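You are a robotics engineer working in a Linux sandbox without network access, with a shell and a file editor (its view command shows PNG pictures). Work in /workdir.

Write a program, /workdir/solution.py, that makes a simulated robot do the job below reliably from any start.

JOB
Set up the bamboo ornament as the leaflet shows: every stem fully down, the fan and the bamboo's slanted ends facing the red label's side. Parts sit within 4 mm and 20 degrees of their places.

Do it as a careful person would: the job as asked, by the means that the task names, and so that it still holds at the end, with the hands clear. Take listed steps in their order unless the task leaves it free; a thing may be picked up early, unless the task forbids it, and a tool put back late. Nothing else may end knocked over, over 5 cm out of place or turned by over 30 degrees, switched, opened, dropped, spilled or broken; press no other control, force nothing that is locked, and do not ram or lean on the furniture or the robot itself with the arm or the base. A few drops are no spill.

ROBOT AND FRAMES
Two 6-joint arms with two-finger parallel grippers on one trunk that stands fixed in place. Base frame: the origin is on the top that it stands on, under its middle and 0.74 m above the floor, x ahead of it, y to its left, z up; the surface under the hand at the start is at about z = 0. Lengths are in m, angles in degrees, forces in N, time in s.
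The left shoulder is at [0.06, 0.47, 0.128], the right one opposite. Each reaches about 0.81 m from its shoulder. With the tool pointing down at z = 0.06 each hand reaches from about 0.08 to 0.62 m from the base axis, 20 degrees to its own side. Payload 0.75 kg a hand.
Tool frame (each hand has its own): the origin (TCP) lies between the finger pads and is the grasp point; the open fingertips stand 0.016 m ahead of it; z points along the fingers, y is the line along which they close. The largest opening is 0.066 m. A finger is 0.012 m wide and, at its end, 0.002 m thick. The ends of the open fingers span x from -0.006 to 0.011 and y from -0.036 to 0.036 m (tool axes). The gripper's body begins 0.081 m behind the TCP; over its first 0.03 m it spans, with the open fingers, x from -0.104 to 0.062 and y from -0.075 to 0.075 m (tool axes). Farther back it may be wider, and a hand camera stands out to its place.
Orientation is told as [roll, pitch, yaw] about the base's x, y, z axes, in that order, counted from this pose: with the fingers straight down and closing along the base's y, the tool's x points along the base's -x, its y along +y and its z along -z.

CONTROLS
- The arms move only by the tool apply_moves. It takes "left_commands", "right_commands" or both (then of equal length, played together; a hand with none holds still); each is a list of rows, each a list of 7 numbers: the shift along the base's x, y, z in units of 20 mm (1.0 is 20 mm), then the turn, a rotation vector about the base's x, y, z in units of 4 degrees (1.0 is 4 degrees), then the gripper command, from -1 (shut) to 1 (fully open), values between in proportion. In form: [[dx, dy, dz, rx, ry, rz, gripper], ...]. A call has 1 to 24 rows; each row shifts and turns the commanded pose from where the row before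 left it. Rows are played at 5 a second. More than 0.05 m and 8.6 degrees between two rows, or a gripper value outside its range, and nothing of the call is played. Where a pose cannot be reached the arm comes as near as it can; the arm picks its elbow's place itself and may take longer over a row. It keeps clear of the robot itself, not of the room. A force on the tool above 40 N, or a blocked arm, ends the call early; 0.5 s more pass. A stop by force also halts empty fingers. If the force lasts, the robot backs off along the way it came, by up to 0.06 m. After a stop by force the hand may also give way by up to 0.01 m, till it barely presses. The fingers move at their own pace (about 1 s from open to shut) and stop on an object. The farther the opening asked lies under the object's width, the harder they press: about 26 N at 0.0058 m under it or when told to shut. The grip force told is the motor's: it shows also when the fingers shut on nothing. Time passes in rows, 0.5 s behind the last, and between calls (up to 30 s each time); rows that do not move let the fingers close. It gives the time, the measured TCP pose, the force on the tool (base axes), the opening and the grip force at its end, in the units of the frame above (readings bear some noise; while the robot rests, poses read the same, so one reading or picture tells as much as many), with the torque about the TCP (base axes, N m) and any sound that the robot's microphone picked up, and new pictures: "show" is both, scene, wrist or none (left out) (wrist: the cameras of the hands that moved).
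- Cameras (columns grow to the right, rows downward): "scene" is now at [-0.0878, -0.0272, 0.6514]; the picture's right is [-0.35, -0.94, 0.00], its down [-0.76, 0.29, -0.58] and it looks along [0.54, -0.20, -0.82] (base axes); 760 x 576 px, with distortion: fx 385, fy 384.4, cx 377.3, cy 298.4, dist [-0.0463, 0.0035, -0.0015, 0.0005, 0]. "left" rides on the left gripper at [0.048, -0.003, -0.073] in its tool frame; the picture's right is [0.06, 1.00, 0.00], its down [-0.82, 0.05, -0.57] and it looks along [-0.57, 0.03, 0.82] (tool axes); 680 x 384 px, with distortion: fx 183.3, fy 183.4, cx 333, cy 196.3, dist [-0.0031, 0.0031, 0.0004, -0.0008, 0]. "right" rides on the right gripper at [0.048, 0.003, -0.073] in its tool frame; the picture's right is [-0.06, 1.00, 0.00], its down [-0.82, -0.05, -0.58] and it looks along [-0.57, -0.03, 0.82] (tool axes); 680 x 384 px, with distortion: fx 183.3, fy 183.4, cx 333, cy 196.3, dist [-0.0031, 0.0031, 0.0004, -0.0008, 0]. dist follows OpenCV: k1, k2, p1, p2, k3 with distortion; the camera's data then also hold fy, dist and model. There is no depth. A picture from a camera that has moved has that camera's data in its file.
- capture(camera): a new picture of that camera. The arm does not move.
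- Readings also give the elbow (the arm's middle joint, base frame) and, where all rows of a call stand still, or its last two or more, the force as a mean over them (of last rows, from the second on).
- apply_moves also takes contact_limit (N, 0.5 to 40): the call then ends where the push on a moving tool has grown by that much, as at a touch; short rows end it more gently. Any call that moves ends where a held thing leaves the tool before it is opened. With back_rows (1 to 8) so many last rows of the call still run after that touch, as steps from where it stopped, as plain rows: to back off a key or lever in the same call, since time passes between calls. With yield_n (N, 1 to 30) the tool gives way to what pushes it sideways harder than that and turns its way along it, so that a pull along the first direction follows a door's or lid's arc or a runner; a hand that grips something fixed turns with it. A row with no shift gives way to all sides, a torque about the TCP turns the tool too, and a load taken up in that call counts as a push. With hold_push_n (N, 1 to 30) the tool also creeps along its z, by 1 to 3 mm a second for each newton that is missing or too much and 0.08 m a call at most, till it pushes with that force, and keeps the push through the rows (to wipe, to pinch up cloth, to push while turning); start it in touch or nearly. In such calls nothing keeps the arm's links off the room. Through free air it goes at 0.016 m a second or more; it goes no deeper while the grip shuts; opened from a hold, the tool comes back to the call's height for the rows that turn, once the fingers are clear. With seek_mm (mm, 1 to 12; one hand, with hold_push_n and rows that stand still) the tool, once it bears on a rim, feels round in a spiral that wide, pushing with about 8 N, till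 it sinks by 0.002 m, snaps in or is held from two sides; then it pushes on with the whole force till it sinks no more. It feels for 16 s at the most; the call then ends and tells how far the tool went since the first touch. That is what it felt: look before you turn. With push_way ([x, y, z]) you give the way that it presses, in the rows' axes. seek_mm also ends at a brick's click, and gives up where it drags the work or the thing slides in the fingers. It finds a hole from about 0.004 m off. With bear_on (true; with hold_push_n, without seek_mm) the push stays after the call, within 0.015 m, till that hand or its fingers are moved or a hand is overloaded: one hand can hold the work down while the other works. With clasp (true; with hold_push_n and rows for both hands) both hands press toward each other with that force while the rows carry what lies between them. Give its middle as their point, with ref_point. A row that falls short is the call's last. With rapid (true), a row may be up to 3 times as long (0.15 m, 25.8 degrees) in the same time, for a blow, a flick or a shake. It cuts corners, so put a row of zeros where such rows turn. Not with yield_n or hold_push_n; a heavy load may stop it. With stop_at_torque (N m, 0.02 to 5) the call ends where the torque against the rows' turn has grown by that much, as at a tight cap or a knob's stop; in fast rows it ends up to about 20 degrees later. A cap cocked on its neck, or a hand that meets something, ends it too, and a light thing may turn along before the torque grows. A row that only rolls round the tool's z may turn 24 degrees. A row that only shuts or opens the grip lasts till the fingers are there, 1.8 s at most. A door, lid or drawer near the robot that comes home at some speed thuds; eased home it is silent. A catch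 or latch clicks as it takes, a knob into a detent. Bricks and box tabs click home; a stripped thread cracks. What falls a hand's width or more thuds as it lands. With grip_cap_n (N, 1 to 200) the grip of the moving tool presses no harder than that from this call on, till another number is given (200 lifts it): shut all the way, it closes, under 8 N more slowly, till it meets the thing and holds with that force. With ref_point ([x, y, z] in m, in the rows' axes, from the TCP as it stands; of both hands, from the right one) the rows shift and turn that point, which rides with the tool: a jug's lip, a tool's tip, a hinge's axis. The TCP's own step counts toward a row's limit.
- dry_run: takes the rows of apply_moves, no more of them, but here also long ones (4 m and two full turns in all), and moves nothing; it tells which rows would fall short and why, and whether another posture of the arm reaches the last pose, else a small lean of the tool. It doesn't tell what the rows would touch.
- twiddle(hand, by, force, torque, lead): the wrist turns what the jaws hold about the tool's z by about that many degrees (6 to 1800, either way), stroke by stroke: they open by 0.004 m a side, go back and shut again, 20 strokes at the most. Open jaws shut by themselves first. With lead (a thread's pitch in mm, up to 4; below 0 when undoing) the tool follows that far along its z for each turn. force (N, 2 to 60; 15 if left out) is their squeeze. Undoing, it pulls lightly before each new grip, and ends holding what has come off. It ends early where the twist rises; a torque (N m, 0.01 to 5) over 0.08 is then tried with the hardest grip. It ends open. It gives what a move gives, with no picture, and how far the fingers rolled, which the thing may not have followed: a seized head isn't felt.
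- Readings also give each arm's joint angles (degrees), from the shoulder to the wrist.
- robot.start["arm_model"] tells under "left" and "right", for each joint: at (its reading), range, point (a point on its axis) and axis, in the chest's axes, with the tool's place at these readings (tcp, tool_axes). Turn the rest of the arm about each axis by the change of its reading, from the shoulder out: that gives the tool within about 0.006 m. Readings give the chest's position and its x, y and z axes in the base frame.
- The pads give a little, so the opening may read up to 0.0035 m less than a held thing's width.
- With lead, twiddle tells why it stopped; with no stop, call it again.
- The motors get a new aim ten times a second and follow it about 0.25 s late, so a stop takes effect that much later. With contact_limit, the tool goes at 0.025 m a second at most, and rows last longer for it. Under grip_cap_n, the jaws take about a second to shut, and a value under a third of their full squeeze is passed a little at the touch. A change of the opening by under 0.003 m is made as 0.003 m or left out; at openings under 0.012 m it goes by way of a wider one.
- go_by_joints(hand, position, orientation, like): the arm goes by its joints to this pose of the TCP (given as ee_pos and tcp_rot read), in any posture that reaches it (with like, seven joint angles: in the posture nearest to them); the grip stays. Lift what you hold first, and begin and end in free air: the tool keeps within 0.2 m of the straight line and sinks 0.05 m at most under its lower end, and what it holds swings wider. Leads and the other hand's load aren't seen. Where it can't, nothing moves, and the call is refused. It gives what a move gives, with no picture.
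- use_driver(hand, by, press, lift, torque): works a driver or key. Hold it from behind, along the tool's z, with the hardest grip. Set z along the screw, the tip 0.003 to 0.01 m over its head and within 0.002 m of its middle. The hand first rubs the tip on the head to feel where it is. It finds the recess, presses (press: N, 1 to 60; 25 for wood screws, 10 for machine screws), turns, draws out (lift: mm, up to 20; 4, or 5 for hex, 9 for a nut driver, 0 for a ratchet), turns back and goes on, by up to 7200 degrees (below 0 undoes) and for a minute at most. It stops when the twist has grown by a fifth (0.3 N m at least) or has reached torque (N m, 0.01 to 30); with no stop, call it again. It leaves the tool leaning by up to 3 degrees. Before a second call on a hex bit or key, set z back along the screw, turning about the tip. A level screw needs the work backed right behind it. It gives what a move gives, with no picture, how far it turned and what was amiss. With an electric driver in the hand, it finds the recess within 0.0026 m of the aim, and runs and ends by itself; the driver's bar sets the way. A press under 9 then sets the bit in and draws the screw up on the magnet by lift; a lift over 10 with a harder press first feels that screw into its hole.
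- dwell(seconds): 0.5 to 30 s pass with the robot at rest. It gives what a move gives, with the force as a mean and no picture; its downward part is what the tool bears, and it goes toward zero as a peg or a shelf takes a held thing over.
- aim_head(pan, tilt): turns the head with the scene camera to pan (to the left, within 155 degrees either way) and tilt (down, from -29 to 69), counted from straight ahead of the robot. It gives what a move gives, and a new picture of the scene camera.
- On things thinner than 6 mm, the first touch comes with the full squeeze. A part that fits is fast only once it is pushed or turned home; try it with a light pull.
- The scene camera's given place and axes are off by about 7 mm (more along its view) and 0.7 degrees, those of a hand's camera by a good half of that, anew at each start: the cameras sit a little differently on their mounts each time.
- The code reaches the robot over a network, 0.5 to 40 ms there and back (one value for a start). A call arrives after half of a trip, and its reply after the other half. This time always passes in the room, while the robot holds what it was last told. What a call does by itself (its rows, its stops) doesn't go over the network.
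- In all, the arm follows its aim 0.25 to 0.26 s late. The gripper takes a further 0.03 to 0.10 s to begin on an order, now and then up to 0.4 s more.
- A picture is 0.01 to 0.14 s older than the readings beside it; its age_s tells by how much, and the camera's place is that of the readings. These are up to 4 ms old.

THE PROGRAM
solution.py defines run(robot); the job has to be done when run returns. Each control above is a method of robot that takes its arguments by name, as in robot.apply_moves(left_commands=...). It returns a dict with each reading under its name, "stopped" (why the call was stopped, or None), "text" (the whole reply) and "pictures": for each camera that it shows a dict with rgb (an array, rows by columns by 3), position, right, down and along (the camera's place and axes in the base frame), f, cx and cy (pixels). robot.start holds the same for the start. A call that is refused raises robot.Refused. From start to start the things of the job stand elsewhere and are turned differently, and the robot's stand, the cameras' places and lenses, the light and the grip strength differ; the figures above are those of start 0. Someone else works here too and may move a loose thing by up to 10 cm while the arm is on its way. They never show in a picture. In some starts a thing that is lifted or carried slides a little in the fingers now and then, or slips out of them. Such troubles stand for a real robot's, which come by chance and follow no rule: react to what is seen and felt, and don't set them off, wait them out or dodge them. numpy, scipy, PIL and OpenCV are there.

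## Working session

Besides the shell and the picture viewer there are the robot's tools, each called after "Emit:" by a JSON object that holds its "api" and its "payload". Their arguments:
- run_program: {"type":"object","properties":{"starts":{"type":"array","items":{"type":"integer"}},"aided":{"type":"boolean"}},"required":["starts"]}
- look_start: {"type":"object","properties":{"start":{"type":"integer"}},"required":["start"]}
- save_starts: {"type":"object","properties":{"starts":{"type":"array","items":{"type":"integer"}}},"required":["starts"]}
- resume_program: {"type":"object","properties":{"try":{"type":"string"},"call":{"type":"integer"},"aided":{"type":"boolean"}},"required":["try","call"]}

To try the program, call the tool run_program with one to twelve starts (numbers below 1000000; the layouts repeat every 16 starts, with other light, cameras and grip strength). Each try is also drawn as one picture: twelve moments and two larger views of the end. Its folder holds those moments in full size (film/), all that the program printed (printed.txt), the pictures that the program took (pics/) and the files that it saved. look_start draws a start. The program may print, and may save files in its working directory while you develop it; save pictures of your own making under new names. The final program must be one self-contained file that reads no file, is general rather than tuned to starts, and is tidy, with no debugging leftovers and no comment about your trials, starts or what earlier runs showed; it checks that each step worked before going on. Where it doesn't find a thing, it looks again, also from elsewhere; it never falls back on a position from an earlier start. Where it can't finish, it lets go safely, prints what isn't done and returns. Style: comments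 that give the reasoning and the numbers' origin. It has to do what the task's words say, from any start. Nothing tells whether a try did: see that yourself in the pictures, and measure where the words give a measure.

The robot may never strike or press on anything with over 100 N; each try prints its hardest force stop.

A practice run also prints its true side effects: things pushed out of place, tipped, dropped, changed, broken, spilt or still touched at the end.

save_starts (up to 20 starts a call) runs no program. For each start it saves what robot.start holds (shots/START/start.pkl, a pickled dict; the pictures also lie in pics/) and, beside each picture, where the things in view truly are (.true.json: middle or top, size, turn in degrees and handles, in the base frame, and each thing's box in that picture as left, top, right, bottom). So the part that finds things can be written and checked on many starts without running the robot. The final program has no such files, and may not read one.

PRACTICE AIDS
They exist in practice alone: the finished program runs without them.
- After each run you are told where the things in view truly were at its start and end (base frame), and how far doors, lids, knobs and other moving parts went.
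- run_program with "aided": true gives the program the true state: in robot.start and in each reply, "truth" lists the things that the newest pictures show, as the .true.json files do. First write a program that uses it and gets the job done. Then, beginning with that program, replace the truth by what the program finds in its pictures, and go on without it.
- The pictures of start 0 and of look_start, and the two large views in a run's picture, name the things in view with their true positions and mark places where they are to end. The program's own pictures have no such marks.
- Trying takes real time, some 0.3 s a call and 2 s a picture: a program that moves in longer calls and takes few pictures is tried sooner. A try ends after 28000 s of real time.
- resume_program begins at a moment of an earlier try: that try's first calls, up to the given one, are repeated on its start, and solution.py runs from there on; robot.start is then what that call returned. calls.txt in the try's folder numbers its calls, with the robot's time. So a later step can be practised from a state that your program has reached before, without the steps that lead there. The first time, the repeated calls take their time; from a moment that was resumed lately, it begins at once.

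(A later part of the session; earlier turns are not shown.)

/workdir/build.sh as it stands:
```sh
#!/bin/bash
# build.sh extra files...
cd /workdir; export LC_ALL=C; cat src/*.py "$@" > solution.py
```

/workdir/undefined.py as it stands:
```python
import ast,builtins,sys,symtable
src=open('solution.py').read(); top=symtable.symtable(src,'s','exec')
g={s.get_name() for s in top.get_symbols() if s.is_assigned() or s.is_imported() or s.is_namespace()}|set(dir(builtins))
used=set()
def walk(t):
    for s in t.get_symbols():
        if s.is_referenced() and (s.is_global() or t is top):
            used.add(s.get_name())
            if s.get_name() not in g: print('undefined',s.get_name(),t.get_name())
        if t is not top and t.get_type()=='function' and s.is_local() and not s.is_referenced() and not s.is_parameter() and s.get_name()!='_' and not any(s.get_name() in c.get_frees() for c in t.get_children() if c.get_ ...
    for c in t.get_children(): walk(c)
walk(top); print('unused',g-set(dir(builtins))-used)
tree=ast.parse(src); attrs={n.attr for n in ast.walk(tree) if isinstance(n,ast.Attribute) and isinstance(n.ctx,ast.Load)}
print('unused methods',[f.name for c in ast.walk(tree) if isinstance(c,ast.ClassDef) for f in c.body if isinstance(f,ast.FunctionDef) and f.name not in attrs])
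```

```bash
cd /workdir && ./build.sh dev/trace.py && python undefined.py; cat src/e_view.py
```

```text
unused local ticks travel
unused local points balance
unused local level around
unused local heart look_alikes
unused local rolls look_alikes
unused local solids absent
unused local costs __init__
unused local lever first_grasp
unused local limit survey
unused local placed advance
unused {'os', 'Grasps', 'stand_look'}
unused methods []
# ---------------------------------------------------------------- pictures

class Lens:
    """A hand camera, with its pictures' distortion taken out."""

    def __init__(self, picture):
        self.focal = np.array([picture["f"], picture.get("fy", picture["f"])])
        self.centre = np.array([picture["cx"], picture["cy"]])
        self.size = np.array(picture["rgb"].shape[1::-1])
        self.gains, self.gamma = np.ones(3), 1.0  # against its colour cast and its glare
        matrix = np.diag([*self.focal, 1.0])
        matrix[:2, 2] = self.centre
        self.maps = cv2.initUndistortRectifyMap(matrix, np.array(picture.get("dist", [0.0] * 5)),
                                                None, matrix, tuple(self.size), cv2.CV_32FC1)

    def straightened(self, rgb):
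        return cv2.remap(np.ascontiguousarray(rgb), *self.maps, cv2.INTER_CUBIC)

    def balanced(self, rgb):
        tones = 255 * np.minimum(np.outer(np.linspace(0, 1, 256), self.gains), 1) ** self.gamma
        return cv2.LUT(rgb, tones.round().astype(np.uint8)[None])

    def pixels(self, points):
        """Of points in camera axes; those behind the camera land far outside the picture."""
        return points[..., :2] / np.maximum(points[..., 2:], 1e-4) * self.focal + self.centre

    def rays(self, pixels):
        return np.concatenate([(pixels - self.centre) / self.focal, np.ones_like(pixels[..., :1])], -1)

    def open_area(self, camera, opening):
        """The pixels that the hand's own fingers do not cover, with 2 mm to spare."""
        area = np.ones(self.size[::-1], np.uint8)
        area[(self.maps[0] < 2) | (self.maps[0] > self.size[0] - 3)
             | (self.maps[1] < 2) | (self.maps[1] > self.size[1] - 3)] = 0
        for side in (-1, 1):
            corners = np.array([(x * MM, side * (opening / 2 + y * MM), (z + 2.5) * MM)
                                for z, x0, x1, thick in FINGER[:-1] for x in (x0 - 1, x1 + 1)
                                for y in (-1.5, thick + 1.5)])
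            finger = self.pixels(carry(inverse(camera), corners))
            # Its carriage, too near the lens to project, fills the picture's lower corner.
            border, root = (side > 0) * self.size[0], finger[finger[:, 1].argmax(), 0]
            carriage = [(border, 0.44 * self.size[1]), (border, self.size[1]), (root, self.size[1])]
            cv2.fillConvexPoly(area, cv2.convexHull(np.vstack([finger, carriage]).astype(np.int32)), 0)
        return area


def lookup(image, pixels):
    """The image's values at the nearest pixels; what lies outside gets those of its border."""
    columns = np.clip(pixels[..., 0] + 0.5, 0, image.shape[1] - 1).astype(np.intp)
    return image[np.clip(pixels[..., 1] + 0.5, 0, image.shape[0] - 1).astype(np.intp), columns]


def unhidden(eyes, points, solids, balls=None):
    """Whether nothing lies between each eye (..., 3) and each point (n, 3)."""
    toward = eyes[..., None, :] - points
    length = norm(toward)[..., None]
    steps = np.minimum(np.r_[4, 8, 13:60:7, 62:250:12] * MM, length - 25 * MM)
    probes = points[:, None] + steps[..., None] * (toward / length)[..., None, :]
    return gaps(probes, 0.0, solids, balls).min(-1) > 0


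class View:
    """A picture of a hand camera, with the arm's reading at that time."""

    def __init__(self, arm, reply):
        self.arm, self.lens, self.reading = arm, arm.lens, arm.reading
        self.raw = self.lens.straightened(reply["pictures"][arm.side]["rgb"])
        self.opening, self.screen = arm.width, arm.other.screen()
        self.place()

    def place(self):
        """Works out the camera's pose and the colours, with its errors as they are known by now."""
        self.camera = self.arm.true_tool(*self.reading, self.arm.errors) @ self.arm.camera
        self.rgb = self.lens.balanced(self.raw)
        self.bits = (colour_bits(self.rgb) | OPEN) * self.lens.open_area(self.arm.camera, self.opening)

    @property
    def eye(self):
        return self.camera[:3, 3]

    def pixels(self, points):
        return self.lens.pixels((points - self.eye) @ self.camera[:3, :3])

    def covers(self, points):
        return lookup(self.bits, self.pixels(points)) > 0

    def sees(self, points, solids):
        return unhidden(self.eye, points, solids, self.screen)

    def without(self, parts):
        """This view with these parts blanked out, so that their colours speak for nothing else."""
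        rest = copy(self)
        rest.bits = self.bits.copy()
        for part in parts:
            for piece in part.kind.look.pieces:
                points = carry(inverse(self.camera) @ part.frame, piece.points)
                points = points[points[:, 2] > 20 * MM]
                if len(points) > 2:
                    hull = cv2.convexHull(self.lens.pixels(points).round().astype(np.int32))
                    spare = (2 * MM + 2 * piece.rough) * self.lens.focal[0] / points[:, 2].mean() + 1
                    cv2.fillConvexPoly(rest.bits, hull, 0)
                    cv2.polylines(rest.bits, [hull], True, 0, int(2 * spare))
        return rest

    def edges_of(self, things):
        """A picture that is 1 along the smooth outlines of these things (look, frame)."""
        image = np.zeros(self.bits.shape, np.uint8)
        for look, frame in things:
            for piece in look.pieces:
                points = carry(inverse(self.camera) @ frame, piece.points)
                if piece.rough < MM and points[:, 2].min() > 20 * MM:
                    hull = cv2.convexHull((8 * self.lens.pixels(points)).round().astype(np.int32))
                    cv2.polylines(image, [hull], True, 1, 2, shift=3)
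        return image

    def on_level(self, pixels, z):
        """Where the rays through these pixels meet a level plane."""
        rays = self.lens.rays(pixels) @ self.camera[:3, :3].T
        return self.eye + rays * (z - self.eye[2]) / np.minimum(rays[..., 2:], -1e-3)


# ---------------------------------------------------------------- the base's holes

def dark_spots(rgb):
    """The outlines (32 pixels each, to a fraction) of dark ellipses on a bright ground."""
    grey = rgb.astype(np.float32).mean(2)
    ground = cv2.morphologyEx(grey, cv2.MORPH_CLOSE, np.ones((51, 51), np.uint8))
    dark = ((grey < 0.62 * ground) & (ground > 110)).astype(np.uint8)
    angle = np.linspace(0, 2 * np.pi, 32, endpoint=False)
    circle, across = np.c_[np.cos(angle), np.sin(angle)], np.arange(-2, 3.01, 0.25)
    spots = []
    for contour in cv2.findContours(dark, cv2.RETR_LIST, cv2.CHAIN_APPROX_NONE)[0]:
        if len(contour) < 7:
            continue
        middle, sizes, slant = cv2.fitEllipse(contour)
        half = np.array(sizes) / 2
        if not (0.6 < half[0] and half[1] < min(45, half[0] / 0.3)
                and 0.8 < cv2.contourArea(contour) / (np.pi * half.prod()) < 1.15
                and lookup(dark, np.array(middle))):
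            continue
        axes = turn(Z, slant * DEG)[:2, :2]
        rim, outward = circle * half @ axes.T + middle, unit(circle / half @ axes.T)
        line = rim[:, None] + outward[:, None] * across[:, None]
        rise = np.diff(map_coordinates(grey, line[..., ::-1].transpose(2, 0, 1), order=1), axis=1)
        weight = np.maximum(rise, 0) ** 2 + 1e-9
        spots.append(rim + outward * (weight @ (across[1:] - 0.125) / weight.sum(1))[:, None])
    return spots


def find_holes(view):
    """Looks for the base's pattern of holes in one view. Gives the numbers of the holes found
    and the pixels of their middles, or None. The camera's pose may be some degrees off."""
    spots = []
    for outline in dark_spots(view.rgb):
        rim = view.on_level(outline, BASE_TOP * MM)[:, :2]
        if norm(rim - view.eye[:2]).max() < 0.7:
            fit = np.linalg.lstsq(np.c_[2 * rim, np.ones(len(rim))], (rim ** 2).sum(1), rcond=None)[0]
            radii = norm(rim - fit[:2])
            if 4 * MM < radii.mean() < 19 * MM and radii.std() < 0.17 * radii.mean():
                spots.append((*fit[:2], radii.mean()))
    if len(spots) < 5:
        return None
    spots = np.array(spots)
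    seen, model = spots[:, :2] @ [1, 1j], HOLES @ [1, 1j]
    alike = np.abs(np.log(spots[:, 2, None] / HOLE_RADII)) < 0.38
    # Any two spots taken for any two holes fix a turn, a scale and a shift; the best one wins.
    i, k = np.nonzero(alike)
    a, b = np.triu_indices(len(i), 1)
    usable = np.abs(model[k[a]] - model[k[b]]) > 50 * MM
    a, b = a[usable], b[usable]
    factor = (seen[i[a]] - seen[i[b]]) / (model[k[a]] - model[k[b]])
    usable = np.abs(np.abs(factor) - 1) < 0.25
    if not usable.any():
        return None
    a, factor = a[usable], factor[usable]
    guess = seen[i[a], None] + factor[:, None] * (model - model[k[a], None])
    apart = np.where(alike, np.abs(guess[:, None] - seen[:, None]), 1)
    best = apart[np.minimum(apart.min(1), 9 * MM).sum(1).argmin()]
    holes = np.flatnonzero(best.min(0) < 7 * MM)
    if len(holes) < 6:
        return None
    middles = spots[best.argmin(0)[holes], :2]
    return holes, view.pixels(np.c_[middles, np.full(len(holes), BASE_TOP * MM)])


def level_pose(x, y, yaw):
    return along(X, x) @ along(Y, y) @ turn(Z, yaw)


def base_from_holes(view, holes, pixels):
    """(x, y, yaw) of the base as one view has it."""
    seen, model = view.on_level(pixels, BASE_TOP * MM)[:, :2] @ [1, 1j], HOLES[holes] @ [1, 1j]
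    yaw = np.angle(np.vdot(model - model.mean(), seen - seen.mean()))
    middle = seen.mean() - np.exp(1j * yaw) * model.mean()
    return np.array([middle.real, middle.imag, yaw])


def calibrate(arms, sightings):
    """Fits both arms' errors and the base's place to views of its holes: [(view, holes, pixels)].
    Gives the base's pose and how badly each view fits (about 1 is usual)."""
    count = len(Arm.ERROR_SIZES)
    sizes = np.r_[Arm.ERROR_SIZES, Arm.ERROR_SIZES, 0.05, 0.05, 0.5]
    start = np.r_[arms[0].errors, arms[1].errors, base_from_holes(*sightings[-1])]
    # Besides the pixels' own noise, each view may be off as a whole by what the model leaves out.
    whiteners = []
    for view, _, pixels in sightings:
        points = carry(inverse(view.camera), view.on_level(pixels, BASE_TOP * MM))
        nudges = twist(np.diag([0.4 * MM] * 3 + [0.12 * DEG] * 3))
        effects = (view.lens.pixels(carry(nudges, points)) - pixels).reshape(6, -1)
        spread = effects.T @ effects + 0.15 ** 2 * np.eye(pixels.size)
        whiteners.append(np.linalg.inv(np.linalg.cholesky(spread)))

    def misfits(x):
        mouths = carry(level_pose(*x[-3:]), HOLE_MOUTHS)
        result = [None] * len(sightings)
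        for arm, errors in zip(arms, (x[:count], x[count:-3])):
            own = [n for n, sighting in enumerate(sightings) if sighting[0].arm is arm]
            if own:
                joints, tools = map(np.array, zip(*(sightings[n][0].reading for n in own)))
                cameras = arm.true_tool(joints, tools, errors) @ arm.mount @ twist(errors[9:])
                for n, seen in zip(own, arm.lens.pixels(carry(inverse(cameras), mouths))):
                    _, holes, pixels = sightings[n]
                    result[n] = whiteners[n] @ (seen[holes] - pixels).ravel()
        return result

    def residuals(x):
        return np.concatenate(misfits(x) + [x[:-3] / sizes[:-3]])

    x = least_squares(residuals, start, x_scale=sizes, loss="soft_l1", f_scale=2, max_nfev=40).x
    arms[0].errors, arms[1].errors = x[:count], x[count:-3]
    return level_pose(*x[-3:]), np.array([np.sqrt(np.mean(m ** 2)) for m in misfits(x)])


def balance(lens, views):
    """Takes out a camera's colour cast by the grey table, which mostly shows with a brightness of
    130 to 185. Where it is brighter than that, all colours are washed out and have to be deepened."""
    points = grid(np.arange(0.1, 0.42, 0.02), np.arange(-0.4, 0.1, 0.02), [0])
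    rgb = np.vstack([lookup(view.raw, view.pixels(points))[view.covers(points)] for view in views])
    grey = rgb[(rgb.min(1) > 60) & (rgb.max(1) < 250)]
    if len(grey) > 50:
        lens.gains = TABLE_TINT / np.median(grey / grey[:, 1:2], 0)
        lens.gamma = np.interp(np.median(rgb), [185, 230], [1, 1.6])
```

Emit:
{"api": "run_program", "payload": {"starts": [124,125,126,127,129,130,131,133,134,135,136,139], "aided": true}}

```text
start 124: the program ran to its end; ended at 730 s after 346 calls; force stops 0; side effects: none; picture: runs/021_start124/film.png
truly, at the start (base frame, m): ornament base middle [0.269, -0.176, 0.034], turned 85.0 degrees; short bamboo middle [0.263, 0.082, 0.069], turned -140.0 degrees; middle bamboo middle [0.263, 0.027, 0.084], turned -20.0 degrees; tall bamboo middle [0.263, 0.137, 0.099], turned -55.0 degrees; pine sprig middle [0.378, -0.364, 0.015], turned 26.0 degrees; pine sprig middle [0.402, -0.468, 0.015], turned -133.0 degrees; plum blossom sprig middle [0.239, -0.384, 0.069], turned -88.0 degrees; berry sprig middle [0.237, -0.312, 0.065], turned -88.0 degrees; purple kale rosette middle [0.137, -0.065, 0.038], turned 114.0 degrees; gold fan middle [0.188, 0.042, 0.051], turned -50.0 degrees; blue plug middle [0.328, 0.392, 0.007], turned -90.0 degrees; wiring chart middle [0.601, 0.54, 0.163], turned -90.0 degrees; yellow plug middle [0.33, 0.336, 0.007], turned -90.0 degrees; yellow plug middle [0.33, 0.216, 0.007], turned -90.0 degrees; yellow lead middle [0.219, 0.276, 0.003]; sprig stand middle [0.276, -0.347, 0.014], turned -88.0 degrees
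truly, at the end (base frame, m): ornament base middle [0.269, -0.176, 0.034], turned 85.0 degrees; short bamboo middle [0.266, -0.159, 0.098], turned 82.0 degrees; middle bamboo middle [0.262, -0.193, 0.113], turned 78.0 degrees; tall bamboo middle [0.23, -0.172, 0.128], turned 84.0 degrees; pine sprig middle [0.221, -0.223, 0.099], turned 112.0 degrees; pine sprig middle [0.23, -0.121, 0.099], turned 74.0 degrees; plum blossom sprig middle [0.275, -0.229, 0.098], turned 108.0 degrees; berry sprig middle [0.282, -0.122, 0.094], turned 148.0 degrees; purple kale rosette middle [0.313, -0.208, 0.073], turned -144.0 degrees; gold fan middle [0.317, -0.153, 0.08], turned -95.0 degrees; blue plug middle [0.328, 0.392, 0.007], turned -90.0 degrees; sprig stand middle [0.275, -0.349, 0.014], turned -88.0 degrees; yellow plug middle [0.33, 0.336, 0.007], turned -90.0 degrees; yellow lead middle [0.219, 0.276, 0.003]; wiring chart middle [0.601, 0.54, 0.163], turned -90.0 degrees; yellow plug middle [0.33, 0.216, 0.007], turned -90.0 degrees
The ornament is set up.

start 125: the program ran to its end; ended at 740 s after 343 calls; force stops 0; side effects: none; picture: runs/021_start125/film.png
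truly, at the start (base frame, m): ornament base middle [0.36, -0.127, 0.034], turned -92.0 degrees; short bamboo middle [0.368, 0.064, 0.069], turned -137.0 degrees; middle bamboo middle [0.372, 0.009, 0.084], turned -17.0 degrees; tall bamboo middle [0.365, 0.119, 0.099], turned -52.0 degrees; pine sprig middle [0.363, -0.501, 0.015], turned -82.0 degrees; pine sprig middle [0.215, -0.129, 0.015], turned 19.0 degrees; plum blossom sprig middle [0.27, -0.418, 0.069], turned -87.0 degrees; berry sprig middle [0.266, -0.346, 0.065], turned -87.0 degrees; purple kale rosette middle [0.117, 0.111, 0.038], turned -120.0 degrees; gold fan middle [0.296, 0.02, 0.051], turned -47.0 degrees; sprig stand middle [0.306, -0.38, 0.014], turned -87.0 degrees; blue plug middle [0.378, 0.392, 0.007], turned -90.0 degrees; yellow plug middle [0.38, 0.336, 0.007], turned -90.0 degrees; wiring chart middle [0.651, 0.54, 0.163], turned -90.0 degrees; yellow lead middle [0.27, 0.276, 0.003]; ornament leaflet middle [0.576, -0.21, 0.133], turned -83.0 degrees
truly, at the end (base frame, m): ornament base middle [0.36, -0.127, 0.034], turned -92.0 degrees; short bamboo middle [0.364, -0.144, 0.098], turned -93.0 degrees; middle bamboo middle [0.366, -0.111, 0.113], turned -98.0 degrees; tall bamboo middle [0.4, -0.129, 0.128], turned -88.0 degrees; pine sprig middle [0.402, -0.179, 0.099], turned -154.0 degrees; pine sprig middle [0.406, -0.078, 0.099], turned 54.0 degrees; plum blossom sprig middle [0.354, -0.072, 0.098], turned 102.0 degrees; berry sprig middle [0.349, -0.181, 0.094], turned 36.0 degrees; purple kale rosette middle [0.315, -0.097, 0.073], turned 94.0 degrees; gold fan middle [0.313, -0.153, 0.08], turned 88.0 degrees; sprig stand middle [0.305, -0.381, 0.014], turned -87.0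 degrees; blue plug middle [0.378, 0.392, 0.007], turned -90.0 degrees; yellow plug middle [0.38, 0.336, 0.007], turned -90.0 degrees; yellow lead middle [0.27, 0.276, 0.003]; yellow plug middle [0.38, 0.216, 0.007], turned -90.0 degrees
The ornament is set up.

start 126: the program ran to its end; ended at 869 s after 358 calls; force stops 0; side effects: none; picture: runs/021_start126/film.png
truly, at the start (base frame, m): ornament base middle [0.232, -0.158, 0.034], turned 14.0 degrees; short bamboo middle [0.336, 0.067, 0.069], turned -152.0 degrees; middle bamboo middle [0.325, 0.014, 0.084], turned -32.0 degrees; tall bamboo middle [0.347, 0.121, 0.099], turned -67.0 degrees; pine sprig middle [0.393, -0.463, 0.015], turned -52.0 degrees; pine sprig middle [0.444, -0.407, 0.015], turned -143.0 degrees; plum blossom sprig middle [0.237, -0.379, 0.069], turned -90.0 degrees; berry sprig middle [0.236, -0.307, 0.065], turned -90.0 degrees; purple kale rosette middle [0.155, 0.051, 0.038], turned 52.0 degrees; gold fan middle [0.255, 0.043, 0.051], turned -62.0 degrees; wiring chart middle [0.601, 0.54, 0.163], turned -90.0 degrees; sprig stand middle [0.275, -0.343, 0.014], turned -90.0 degrees; blue plug middle [0.328, 0.392, 0.007], turned -90.0 degrees; yellow plug middle [0.33, 0.336, 0.007], turned -90.0 degrees; yellow plug middle [0.33, 0.216, 0.007], turned -90.0 degrees; yellow lead middle [0.219, 0.276, 0.003]
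truly, at the end (base frame, m): ornament base middle [0.232, -0.158, 0.034], turned 14.0 degrees; short bamboo middle [0.247, -0.149, 0.098], turned 18.0 degrees; middle bamboo middle [0.214, -0.158, 0.113], turned 12.0 degrees; tall bamboo middle [0.222, -0.119, 0.128], turned 14.0 degrees; pine sprig middle [0.171, -0.128, 0.099], turned 146.0 degrees; pine sprig middle [0.27, -0.102, 0.099], turned -90.0 degrees; plum blossom sprig middle [0.181, -0.179, 0.098], turned 45.0 degrees; berry sprig middle [0.287, -0.152, 0.094], turned 131.0 degrees; purple kale rosette middle [0.217, -0.21, 0.073], turned 30.0 degrees; gold fan middle [0.27, -0.196, 0.08], turned 14.0 degrees; blue plug middle [0.328, 0.392, 0.007], turned -90.0 degrees; sprig stand middle [0.273, -0.344, 0.014], turned -89.0 degrees; yellow plug middle [0.33, 0.336, 0.007], turned -90.0 degrees; yellow lead middle [0.219, 0.276, 0.003]; wiring chart middle [0.601, 0.54, 0.163], turned -90.0 degrees; yellow plug middle [0.33, 0.216, 0.007], turned -90.0 degrees
Trying again: the middle bamboo is not seen in the fingers
The ornament is set up.

start 127: the program ran to its end; ended at 667 s after 313 calls; force stops 0; side effects: none; picture: runs/021_start127/film.png
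truly, at the start (base frame, m): ornament base middle [0.301, -0.169, 0.034], turned -88.0 degrees; short bamboo middle [0.187, 0.038, 0.069], turned -142.0 degrees; middle bamboo middle [0.185, -0.017, 0.084], turned -22.0 degrees; tall bamboo middle [0.189, 0.093, 0.099], turned -57.0 degrees; pine sprig middle [0.171, -0.158, 0.015], turned -7.0 degrees; pine sprig middle [0.156, -0.335, 0.015], turned -162.0 degrees; plum blossom sprig middle [0.266, -0.433, 0.069], turned -87.0 degrees; berry sprig middle [0.263, -0.361, 0.065], turned -87.0 degrees; purple kale rosette middle [0.086, -0.142, 0.038], turned 156.0 degrees; gold fan middle [0.111, 0.001, 0.051], turned -52.0 degrees; blue plug middle [0.328, 0.392, 0.007], turned -90.0 degrees; wiring chart middle [0.601, 0.54, 0.163], turned -90.0 degrees; yellow plug middle [0.33, 0.336, 0.007], turned -90.0 degrees; yellow plug middle [0.33, 0.216, 0.007], turned -90.0 degrees; sprig stand middle [0.302, -0.395, 0.014], turned -87.0 degrees; yellow lead middle [0.22, 0.276, 0.003]
truly, at the end (base frame, m): ornament base middle [0.301, -0.169, 0.034], turned -88.0 degrees; short bamboo middle [0.307, -0.186, 0.098], turned -86.0 degrees; middle bamboo middle [0.306, -0.152, 0.113], turned -92.0 degrees; tall bamboo middle [0.341, -0.167, 0.128], turned -91.0 degrees; pine sprig middle [0.348, -0.218, 0.099], turned -151.0 degrees; pine sprig middle [0.343, -0.116, 0.099], turned 37.0 degrees; plum blossom sprig middle [0.291, -0.115, 0.098], turned -33.0 degrees; berry sprig middle [0.296, -0.224, 0.094], turned 33.0 degrees; purple kale rosette middle [0.255, -0.142, 0.073], turned -34.0 degrees; gold fan middle [0.257, -0.199, 0.08], turned 92.0 degrees; sprig stand middle [0.302, -0.396, 0.014], turned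 -88.0 degrees; blue plug middle [0.328, 0.392, 0.007], turned -90.0 degrees; yellow plug middle [0.33, 0.336, 0.007], turned -90.0 degrees; yellow lead middle [0.22, 0.276, 0.003]; wiring chart middle [0.601, 0.54, 0.163], turned -90.0 degrees; yellow plug middle [0.33, 0.216, 0.007], turned -90.0 degrees
The ornament is set up.

start 129: the program ran to its end; ended at 671 s after 314 calls; force stops 0; side effects: none; picture: runs/021_start129/film.png
truly, at the start (base frame, m): ornament base middle [0.341, -0.166, 0.034], turned 179.0 degrees; short bamboo middle [0.383, 0.04, 0.069], turned -143.0 degrees; middle bamboo middle [0.38, -0.015, 0.084], turned -23.0 degrees; tall bamboo middle [0.387, 0.095, 0.099], turned -58.0 degrees; pine sprig middle [0.393, -0.301, 0.015], turned 32.0 degrees; pine sprig middle [0.161, -0.298, 0.015], turned -106.0 degrees; plum blossom sprig middle [0.26, -0.476, 0.077], turned -120.0 degrees; berry sprig middle [0.261, -0.398, 0.065], turned -120.0 degrees; purple kale rosette middle [0.201, -0.208, 0.038], turned -61.0 degrees; gold fan middle [0.306, 0.004, 0.051], turned -53.0 degrees; blue plug middle [0.378, 0.342, 0.007], turned -90.0 degrees; wiring chart middle [0.651, 0.49, 0.163], turned -90.0 degrees; yellow plug middle [0.38, 0.286, 0.007], turned -90.0 degrees; yellow lead middle [0.27, 0.226, 0.003]; yellow plug middle [0.38, 0.166, 0.007], turned -90.0 degrees; sprig stand middle [0.293, -0.434, 0.014], turned -97.0 degrees
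truly, at the end (base frame, m): ornament base middle [0.341, -0.166, 0.034], turned 179.0 degrees; short bamboo middle [0.324, -0.171, 0.098], turned -178.0 degrees; middle bamboo middle [0.358, -0.171, 0.113], turned 174.0 degrees; tall bamboo middle [0.341, -0.206, 0.128], turned -176.0 degrees; pine sprig middle [0.289, -0.21, 0.099], turned 74.0 degrees; pine sprig middle [0.392, -0.211, 0.099], turned -156.0 degrees; plum blossom sprig middle [0.396, -0.158, 0.098], turned 3.0 degrees; berry sprig middle [0.286, -0.158, 0.094], turned -53.0 degrees; purple kale rosette middle [0.369, -0.12, 0.073], turned -76.0 degrees; gold fan middle [0.313, -0.12, 0.08], turned 0.0 degrees; sprig stand middle [0.293, -0.434, 0.014], turned -97.0 degrees; blue plug middle [0.378, 0.342, 0.007], turned -90.0 degrees; yellow plug middle [0.38, 0.286, 0.007], turned -90.0 degrees; yellow lead middle [0.27, 0.226, 0.003]; wiring chart middle [0.651, 0.49, 0.163], turned -90.0 degrees
The ornament is set up.

start 130: the program ran to its end; ended at 681 s after 323 calls; force stops 0; side effects: none; picture: runs/021_start130/film.png
truly, at the start (base frame, m): ornament base middle [0.301, -0.203, 0.034], turned -92.0 degrees; short bamboo middle [0.259, 0.022, 0.069], turned -135.0 degrees; middle bamboo middle [0.263, -0.033, 0.084], turned -15.0 degrees; tall bamboo middle [0.254, 0.077, 0.099], turned -50.0 degrees; pine sprig middle [0.143, -0.23, 0.015], turned 129.0 degrees; pine sprig middle [0.413, -0.413, 0.015], turned -57.0 degrees; plum blossom sprig middle [0.219, -0.425, 0.069], turned -78.0 degrees; berry sprig middle [0.204, -0.354, 0.065], turned -78.0 degrees; purple kale rosette middle [0.361, -0.02, 0.038], turned 54.0 degrees; gold fan middle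 [0.187, -0.024, 0.051], turned -45.0 degrees; wiring chart middle [0.601, 0.49, 0.163], turned -90.0 degrees; sprig stand middle [0.249, -0.382, 0.014], turned -78.0 degrees; blue plug middle [0.328, 0.342, 0.007], turned -90.0 degrees; yellow plug middle [0.33, 0.286, 0.007], turned -90.0 degrees; yellow lead middle [0.22, 0.226, 0.003]; ornament leaflet middle [0.534, -0.117, 0.133], turned -93.0 degrees
truly, at the end (base frame, m): ornament base middle [0.301, -0.203, 0.034], turned -92.0 degrees; short bamboo middle [0.305, -0.22, 0.098], turned -87.0 degrees; middle bamboo middle [0.306, -0.186, 0.113], turned -96.0 degrees; tall bamboo middle [0.34, -0.204, 0.128], turned -96.0 degrees; pine sprig middle [0.342, -0.256, 0.099], turned -165.0 degrees; pine sprig middle [0.347, -0.154, 0.099], turned 33.0 degrees; plum blossom sprig middle [0.295, -0.148, 0.098], turned -157.0 degrees; berry sprig middle [0.29, -0.257, 0.094], turned 43.0 degrees; purple kale rosette middle [0.256, -0.173, 0.073], turned 14.0 degrees; gold fan middle [0.254, -0.229, 0.08], turned 86.0 degrees; sprig stand middle [0.248, -0.382, 0.014], turned -78.0 degrees; blue plug middle [0.328, 0.342, 0.007], turned -90.0 degrees; yellow plug middle [0.33, 0.286, 0.007], turned -90.0 degrees; wiring chart middle [0.601, 0.49, 0.163], turned -90.0 degrees; yellow lead middle [0.22, 0.226, 0.003]
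The ornament is set up.

start 131: the program ran to its end; ended at 721 s after 323 calls; force stops 0; side effects: none; picture: runs/021_start131/film.png
truly, at the start (base frame, m): ornament base middle [0.212, -0.186, 0.034], turned -24.0 degrees; short bamboo middle [0.367, 0.023, 0.069], turned -134.0 degrees; middle bamboo middle [0.372, -0.032, 0.084], turned -14.0 degrees; tall bamboo middle [0.361, 0.077, 0.099], turned -49.0 degrees; pine sprig middle [0.389, -0.221, 0.015], turned -151.0 degrees; pine sprig middle [0.231, -0.524, 0.015], turned 70.0 degrees; plum blossom sprig middle [0.344, -0.422, 0.069], turned -91.0 degrees; berry sprig middle [0.346, -0.35, 0.065], turned -91.0 degrees; purple kale rosette middle [0.201, -0.037, 0.038], turned 66.0 degrees; gold fan middle [0.296, -0.024, 0.051], turned -44.0 degrees; sprig stand middle [0.383, -0.387, 0.014], turned -91.0 degrees; blue plug middle [0.378, 0.342, 0.007], turned -90.0 degrees; wiring chart middle [0.651, 0.49, 0.163], turned -90.0 degrees; yellow plug middle [0.38, 0.286, 0.007], turned -90.0 degrees; yellow lead middle [0.269, 0.226, 0.003]; yellow plug middle [0.38, 0.166, 0.007], turned -90.0 degrees
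truly, at the end (base frame, m): ornament base middle [0.212, -0.186, 0.034], turned -24.0 degrees; short bamboo middle [0.23, -0.188, 0.098], turned -17.0 degrees; middle bamboo middle [0.198, -0.175, 0.113], turned -19.0 degrees; tall bamboo middle [0.228, -0.149, 0.128], turned -24.0 degrees; pine sprig middle [0.183, -0.126, 0.099], turned 77.0 degrees; pine sprig middle [0.276, -0.166, 0.099], turned -107.0 degrees; plum blossom sprig middle [0.159, -0.172, 0.098], turned 3.0 degrees; berry sprig middle [0.259, -0.216, 0.094], turned 102.0 degrees; purple kale rosette middle [0.168, -0.217, 0.073], turned 13.0 degrees; gold fan middle [0.219, -0.239, 0.08], turned -23.0 degrees; sprig stand middle [0.381, -0.388, 0.014], turned -91.0 degrees; blue plug middle [0.378, 0.342, 0.007], turned -90.0 degrees; yellow plug middle [0.38, 0.286, 0.007], turned -90.0 degrees; yellow lead middle [0.269, 0.226, 0.003]; wiring chart middle [0.651, 0.49, 0.163], turned -90.0 degrees
The ornament is set up.

start 133: the program ran to its end; ended at 694 s after 311 calls; force stops 0; side effects: none; picture: runs/021_start133/film.png
truly, at the start (base frame, m): ornament base middle [0.287, -0.14, 0.034], turned -83.0 degrees; short bamboo middle [0.257, 0.074, 0.069], turned -118.0 degrees; middle bamboo middle [0.277, 0.023, 0.084], turned 2.0 degrees; tall bamboo middle [0.237, 0.125, 0.099], turned -33.0 degrees; pine sprig middle [0.162, -0.258, 0.015], turned 23.0 degrees; pine sprig middle [0.12, -0.142, 0.015], turned 104.0 degrees; plum blossom sprig middle [0.28, -0.434, 0.069], turned -89.0 degrees; berry sprig middle [0.279, -0.362, 0.065], turned -89.0 degrees; purple kale rosette middle [0.369, 0.122, 0.038], turned -60.0 degrees; gold fan middle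 [0.202, 0.009, 0.051], turned -28.0 degrees; wiring chart middle [0.601, 0.54, 0.163], turned -90.0 degrees; sprig stand middle [0.317, -0.398, 0.014], turned -89.0 degrees; blue plug middle [0.328, 0.392, 0.007], turned -90.0 degrees; yellow plug middle [0.33, 0.336, 0.007], turned -90.0 degrees; ornament leaflet middle [0.522, -0.24, 0.133], turned -85.0 degrees; yellow plug middle [0.33, 0.216, 0.007], turned -90.0 degrees
truly, at the end (base frame, m): ornament base middle [0.287, -0.14, 0.034], turned -83.0 degrees; short bamboo middle [0.293, -0.156, 0.098], turned -75.0 degrees; middle bamboo middle [0.289, -0.122, 0.113], turned -83.0 degrees; tall bamboo middle [0.326, -0.134, 0.128], turned -84.0 degrees; pine sprig middle [0.337, -0.184, 0.099], turned -168.0 degrees; pine sprig middle [0.324, -0.084, 0.099], turned -147.0 degrees; plum blossom sprig middle [0.272, -0.086, 0.098], turned -36.0 degrees; berry sprig middle [0.286, -0.195, 0.094], turned 33.0 degrees; purple kale rosette middle [0.237, -0.117, 0.073], turned -103.0 degrees; gold fan middle [0.245, -0.173, 0.08], turned -83.0 degrees; sprig stand middle [0.317, -0.398, 0.014], turned -89.0 degrees; blue plug middle [0.328, 0.392, 0.007], turned -90.0 degrees; yellow plug middle [0.33, 0.336, 0.007], turned -90.0 degrees; wiring chart middle [0.601, 0.54, 0.163], turned -90.0 degrees; yellow lead middle [0.22, 0.276, 0.003]; ornament leaflet middle [0.522, -0.24, 0.133], turned -85.0 degrees
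The ornament is set up.

start 134: the program ran to its end; ended at 3438 s after 957 calls; force stops 0; side effects: none; picture: runs/021_start134/film.png
truly, at the start (base frame, m): ornament base middle [0.349, -0.185, 0.034], turned 88.0 degrees; short bamboo middle [0.354, 0.07, 0.069], turned -134.0 degrees; middle bamboo middle [0.36, 0.015, 0.084], turned -14.0 degrees; tall bamboo middle [0.349, 0.124, 0.099], turned -49.0 degrees; pine sprig middle [0.254, -0.072, 0.015], turned 89.0 degrees; pine sprig middle [0.369, -0.472, 0.015], turned 31.0 degrees; plum blossom sprig middle [0.28, -0.384, 0.069], turned -90.0 degrees; berry sprig middle [0.281, -0.312, 0.065], turned -90.0 degrees; purple kale rosette middle [0.549, 0.103, 0.038], turned 5.0 degrees; gold fan middle [0.284, 0.023, 0.051], turned -44.0 degrees; bamboo stand middle [0.32, 0.066, 0.014], turned -84.0 degrees; sprig stand middle [0.318, -0.348, 0.014], turned -90.0 degrees; ornament leaflet middle [0.601, -0.191, 0.133], turned -90.0 degrees; yellow plug middle [0.38, 0.216, 0.007], turned -90.0 degrees; yellow lead middle [0.269, 0.276, 0.003]; yellow plug middle [0.38, 0.336, 0.007], turned -90.0 degrees
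truly, at the end (base frame, m): ornament base middle [0.349, -0.185, 0.034], turned 88.0 degrees; short bamboo middle [0.345, -0.168, 0.098], turned 91.0 degrees; middle bamboo middle [0.344, -0.202, 0.113], turned 84.0 degrees; tall bamboo middle [0.309, -0.184, 0.128], turned 87.0 degrees; pine sprig middle [0.308, -0.133, 0.099], turned 72.0 degrees; pine sprig middle [0.303, -0.234, 0.099], turned -168.0 degrees; plum blossom sprig middle [0.355, -0.241, 0.098], turned -106.0 degrees; berry sprig middle [0.36, -0.131, 0.094], turned -3.0 degrees; purple kale rosette middle [0.465, 0.068, 0.038], turned -142.0 degrees; gold fan middle [0.396, -0.159, 0.08], turned -91.0 degrees; sprig stand middle [0.317, -0.349, 0.014], turned -90.0 degrees; blue plug middle [0.378, 0.392, 0.007], turned -90.0 degrees; yellow plug middle [0.38, 0.336, 0.007], turned -90.0 degrees; yellow lead middle [0.269, 0.276, 0.003]; yellow plug middle [0.38, 0.216, 0.007], turned -90.0 degrees
Trying again: the kale rosette is not where it was
Giving up: the kale rosette could not be set
Not in place: kale rosette

start 135: the program ran to its end; ended at 720 s after 325 calls; force stops 0; side effects: none; picture: runs/021_start135/film.png
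truly, at the start (base frame, m): ornament base middle [0.268, -0.173, 0.034], turned 96.0 degrees; short bamboo middle [0.256, 0.052, 0.069], turned -116.0 degrees; middle bamboo middle [0.278, 0.001, 0.084], turned 4.0 degrees; tall bamboo middle [0.233, 0.102, 0.099], turned -31.0 degrees; pine sprig middle [0.396, -0.264, 0.015], turned 78.0 degrees; pine sprig middle [0.106, -0.243, 0.015], turned -133.0 degrees; plum blossom sprig middle [0.292, -0.386, 0.069], turned -90.0 degrees; berry sprig middle [0.292, -0.314, 0.065], turned -90.0 degrees; purple kale rosette middle [0.169, 0.113, 0.03], turned 88.0 degrees; gold fan middle [0.203, -0.015, 0.051], turned -26.0 degrees; blue plug middle [0.378, 0.392, 0.007], turned -90.0 degrees; yellow plug middle [0.38, 0.336, 0.007], turned -90.0 degrees; wiring chart middle [0.651, 0.54, 0.163], turned -90.0 degrees; yellow lead middle [0.27, 0.276, 0.003]; yellow plug middle [0.38, 0.216, 0.007], turned -90.0 degrees; sprig stand middle [0.33, -0.35, 0.014], turned -90.0 degrees
truly, at the end (base frame, m): ornament base middle [0.268, -0.173, 0.034], turned 96.0 degrees; short bamboo middle [0.262, -0.157, 0.098], turned 102.0 degrees; middle bamboo middle [0.265, -0.191, 0.113], turned 89.0 degrees; tall bamboo middle [0.228, -0.177, 0.128], turned 96.0 degrees; pine sprig middle [0.219, -0.127, 0.099], turned 41.0 degrees; pine sprig middle [0.23, -0.228, 0.099], turned 166.0 degrees; plum blossom sprig middle [0.282, -0.226, 0.098], turned 131.0 degrees; berry sprig middle [0.27, -0.118, 0.094], turned 36.0 degrees; purple kale rosette middle [0.317, -0.196, 0.073], turned -49.0 degrees; gold fan middle [0.311, -0.14, 0.08], turned 97.0 degrees; sprig stand middle [0.33, -0.35, 0.014], turned -90.0 degrees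; blue plug middle [0.378, 0.392, 0.007], turned -90.0 degrees; yellow plug middle [0.38, 0.336, 0.007], turned -90.0 degrees; yellow lead middle [0.27, 0.276, 0.003]
The ornament is set up.

start 136: the program ran to its end; ended at 968 s after 408 calls; force stops 0; side effects: none; picture: runs/021_start136/film.png
truly, at the start (base frame, m): ornament base middle [0.222, -0.164, 0.034], turned 127.0 degrees; short bamboo middle [0.408, 0.077, 0.069], turned -138.0 degrees; middle bamboo middle [0.41, 0.022, 0.084], turned -18.0 degrees; tall bamboo middle [0.406, 0.132, 0.099], turned -53.0 degrees; pine sprig middle [0.225, -0.366, 0.015], turned -163.0 degrees; pine sprig middle [0.387, -0.113, 0.015], turned -178.0 degrees; plum blossom sprig middle [0.309, -0.418, 0.069], turned -86.0 degrees; berry sprig middle [0.304, -0.346, 0.065], turned -86.0 degrees; purple kale rosette middle [0.137, 0.12, 0.038], turned -104.0 degrees; gold fan middle [0.335, 0.034, 0.051], turned -48.0 degrees; blue plug middle [0.378, 0.392, 0.007], turned -90.0 degrees; yellow plug middle [0.38, 0.336, 0.007], turned -90.0 degrees; wiring chart middle [0.651, 0.54, 0.163], turned -90.0 degrees; yellow lead middle [0.27, 0.276, 0.003]; yellow plug middle [0.38, 0.216, 0.007], turned -90.0 degrees; sprig stand middle [0.344, -0.379, 0.014], turned -86.0 degrees
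truly, at the end (base frame, m): ornament base middle [0.222, -0.164, 0.034], turned 127.0 degrees; short bamboo middle [0.207, -0.154, 0.098], turned 131.0 degrees; middle bamboo middle [0.228, -0.181, 0.113], turned 122.0 degrees; tall bamboo middle [0.19, -0.188, 0.128], turned 130.0 degrees; pine sprig middle [0.156, -0.15, 0.099], turned 123.0 degrees; pine sprig middle [0.217, -0.231, 0.099], turned 173.0 degrees; plum blossom sprig middle [0.261, -0.203, 0.098], turned 158.0 degrees; berry sprig middle [0.195, -0.116, 0.094], turned -88.0 degrees; purple kale rosette middle [0.276, -0.159, 0.073], turned -31.0 degrees; gold fan middle [0.241, -0.114, 0.08], turned -52.0 degrees; sprig stand middle [0.344, -0.379, 0.014], turned -87.0 degrees; blue plug middle [0.378, 0.392, 0.007], turned -90.0 degrees; yellow plug middle [0.38, 0.336, 0.007], turned -90.0 degrees; yellow lead middle [0.27, 0.276, 0.003]
Trying again: the tall bamboo is not where it was
The ornament is set up.

start 139: the program ran to its end; ended at 762 s after 363 calls; force stops 0; side effects: none; picture: runs/021_start139/film.png
truly, at the start (base frame, m): ornament base middle [0.147, -0.14, 0.034], turned 179.0 degrees; short bamboo middle [0.332, 0.099, 0.069], turned -124.0 degrees; middle bamboo middle [0.347, 0.046, 0.084], turned -4.0 degrees; tall bamboo middle [0.317, 0.152, 0.099], turned -39.0 degrees; pine sprig middle [0.291, -0.188, 0.015], turned -161.0 degrees; pine sprig middle [0.155, -0.285, 0.015], turned -45.0 degrees; plum blossom sprig middle [0.248, -0.389, 0.069], turned -94.0 degrees; berry sprig middle [0.254, -0.318, 0.065], turned -94.0 degrees; purple kale rosette middle [0.231, 0.168, 0.03], turned -144.0 degrees; gold fan middle [0.271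, 0.04, 0.051], turned -34.0 degrees; wiring chart middle [0.601, 0.54, 0.163], turned -90.0 degrees; sprig stand middle [0.289, -0.356, 0.014], turned -94.0 degrees; blue plug middle [0.328, 0.392, 0.007], turned -90.0 degrees; yellow plug middle [0.33, 0.336, 0.007], turned -90.0 degrees; ornament leaflet middle [0.537, -0.144, 0.133], turned -96.0 degrees; yellow plug middle [0.33, 0.216, 0.007], turned -90.0 degrees
truly, at the end (base frame, m): ornament base middle [0.147, -0.14, 0.034], turned 179.0 degrees; short bamboo middle [0.13, -0.145, 0.098], turned 180.0 degrees; middle bamboo middle [0.164, -0.146, 0.113], turned -175.0 degrees; tall bamboo middle [0.146, -0.181, 0.128], turned 179.0 degrees; pine sprig middle [0.198, -0.185, 0.099], turned -135.0 degrees; pine sprig middle [0.096, -0.183, 0.099], turned 88.0 degrees; plum blossom sprig middle [0.203, -0.133, 0.098], turned -19.0 degrees; berry sprig middle [0.092, -0.131, 0.094], turned -69.0 degrees; purple kale rosette middle [0.176, -0.094, 0.073], turned 160.0 degrees; gold fan middle [0.12, -0.094, 0.08], turned -2.0 degrees; sprig stand middle [0.289, -0.356, 0.014], turned -94.0 degrees; blue plug middle [0.328, 0.392, 0.007], turned -90.0 degrees; yellow plug middle [0.33, 0.336, 0.007], turned -90.0 degrees; yellow lead middle [0.219, 0.276, 0.003]; wiring chart middle [0.601, 0.54, 0.163], turned -90.0 degrees; yellow plug middle [0.33, 0.216, 0.007], turned -90.0 degrees
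Trying again: something holds the left hand up
The ornament is set up.
```

```bash
cd /workdir; sed -n '/================ 8/,$p' runs/021_start134/log.txt | grep -v "fit#\|settle\|sprig \[\|bamboo \[\|fan \[\|stands\|base " | head -70 | cut -c1-170; grep -m1 "kale rosette \[" runs/021_start134/log.txt
```

```text
[790 c364 cpu128 r99434] fill ================ 8 kale rosette
     first_grasp -> cost 21.4
[790 c364 cpu129 r99436] pick ('left', 'kale rosette', 'h16 t60 d-12 az330', '')
[804 c368 cpu129 r99452] recover ('TROUBLE', Trouble('the kale rosette is not where it was'), [0.017, 0.023])
[804 c368 cpu129 r99452] search 
[844 c378 cpu137 r99508] take_stock 5
    find kale rosette 5 0.05/182 [554.5 104.7   0. ] [0. 0. 1.]
    find kale rosette 8 0.09/209 [557.5  90.1  -0.3] [-0.  0.  1.]
    find kale rosette 11 0.11/209 [557.1  89.9  -0.7] [ 0. -0.  1.]
    find kale rosette 14 0.12/209 [559.2  90.4  -0.6] [ 0. -0.  1.]
    find kale rosette 17 0.11/211 [556.9  89.9  -1. ] [0. 0. 1.]
    find kale rosette 20 0.09/210 [556.8  89.9  -0.7] [0. 0. 1.]
     take_stock -> 
       kale rosette LOST 
[951 c403 cpu148 r99642] search 
[990 c412 cpu153 r99689] take_stock 5
    find middle bamboo 5 0.50/79 [ 350.2 -205.4   34.7] [0. 0. 1.]
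    find kale rosette 5 0.09/168 [551.4 107.4  -0.2] [ 0. -0.  1.]
    find middle bamboo 10 0.71/522 [ 348.3 -203.7   35. ] [0. 0. 1.]
    find kale rosette 10 0.08/212 [551.5 106.4  -0.2] [ 0. -0.  1.]
    find kale rosette 13 0.09/213 [551.1 106.4  -0.3] [ 0. -0.  1.]
    find kale rosette 16 0.11/226 [550.3 108.8  -0.4] [-0.  0.  1.]
    find kale rosette 19 0.11/227 [548.8 108.1  -0.5] [-0.  0.  1.]
    find kale rosette 22 0.08/232 [550.6 106.8  -0.5] [ 0. -0.  1.]
     take_stock -> 
       kale rosette LOST 
[1131 c442 cpu174 r99871] search 
[1170 c450 cpu179 r99922] take_stock 5
    find short bamboo 5 0.72/59 [ 350.7 -168.7   33.7] [-0.  0.  1.]
    find kale rosette 5 0.16/154 [546.9 113.9  -1.3] [ 0. -0.  1.]
    find kale rosette 8 0.13/218 [547.  114.   -1.3] [ 0. -0.  1.]
    find kale rosette 11 0.14/215 [556.   98.4  -1. ] [0. 0. 1.]
    find kale rosette 14 0.14/216 [554.1  97.8  -0.9] [0. 0. 1.]
    find kale rosette 17 0.14/206 [555.4  98.1  -1. ] [0. 0. 1.]
    find kale rosette 20 0.14/206 [555.8  98.3  -1. ] [0. 0. 1.]
     take_stock -> 
       kale rosette LOST 
[1296 c479 cpu191 r71] search 
[1340 c488 cpu198 r127] take_stock 5
    find kale rosette 5 0.05/179 [553.1 106.    0. ] [ 0. -0.  1.]
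    find kale rosette 8 0.05/196 [553.2 106.1  -0.1] [ 0. -0.  1.]
    find kale rosette 11 0.05/207 [555.1 103.2   0.1] [-0.  0.  1.]
    find kale rosette 14 0.07/261 [550.5 104.8  -0.3] [ 0. -0.  1.]
    find kale rosette 17 0.06/278 [549.9 103.4  -0.4] [ 0. -0.  1.]
    find kale rosette 20 0.06/278 [550.3 104.5  -0.4] [ 0. -0.  1.]
     take_stock -> 
       kale rosette LOST 
[1470 c517 cpu210 r285] search 
[1519 c529 cpu215 r347] take_stock 5
    find short bamboo 5 0.72/57 [ 349.7 -164.3   35. ] [-0.  0.  1.]
    find kale rosette 5 0.04/143 [554.8 104.9   0. ] [-0.  0.  1.]
    find kale rosette 8 0.10/185 [554.1  90.5  -0.1] [-0.  0.  1.]
    find kale rosette 11 0.08/181 [557.1  91.3   5.7] [-0.  0.  1.]
    find kale rosette 14 0.11/226 [555.1  90.7  -0.3] [-0.  0.  1.]
    find kale rosette 17 0.10/226 [557.8  91.5  -0.2] [-0.  0.  1.]
    find kale rosette 20 0.10/226 [557.6  91.4  -0.3] [-0.  0.  1.]
     take_stock -> 
       kale rosette LOST 
[1662 c560 cpu241 r530] search 
[1712 c572 cpu248 r592] take_stock 5
    find kale rosette 5 0.10/205 [554.8 103.2   0.9] [-0.  0.  1.]
    find kale rosette 8 0.09/262 [555.  103.3   0.9] [-0.  0.  1.]
    find kale rosette 11 0.09/262 [555.1 103.4   1. ] [-0.  0.  1.]
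    find kale rosette 14 0.08/289 [554.  103.2   0.7] [0. 0. 1.]
    find kale rosette 17 0.12/304 [552.  105.3   0.4] [ 0. -0.  1.]
    find kale rosette 20 0.12/304 [552.  105.3   0.4] [ 0. -0.  1.]
     take_stock -> 
       kale rosette LOST 
[1855 c603 cpu271 r794] search 
[1890 c611 cpu276 r840] take_stock 5
       kale rosette [554.  105.3   0.9] [-0.  0.  1.] 60 
```

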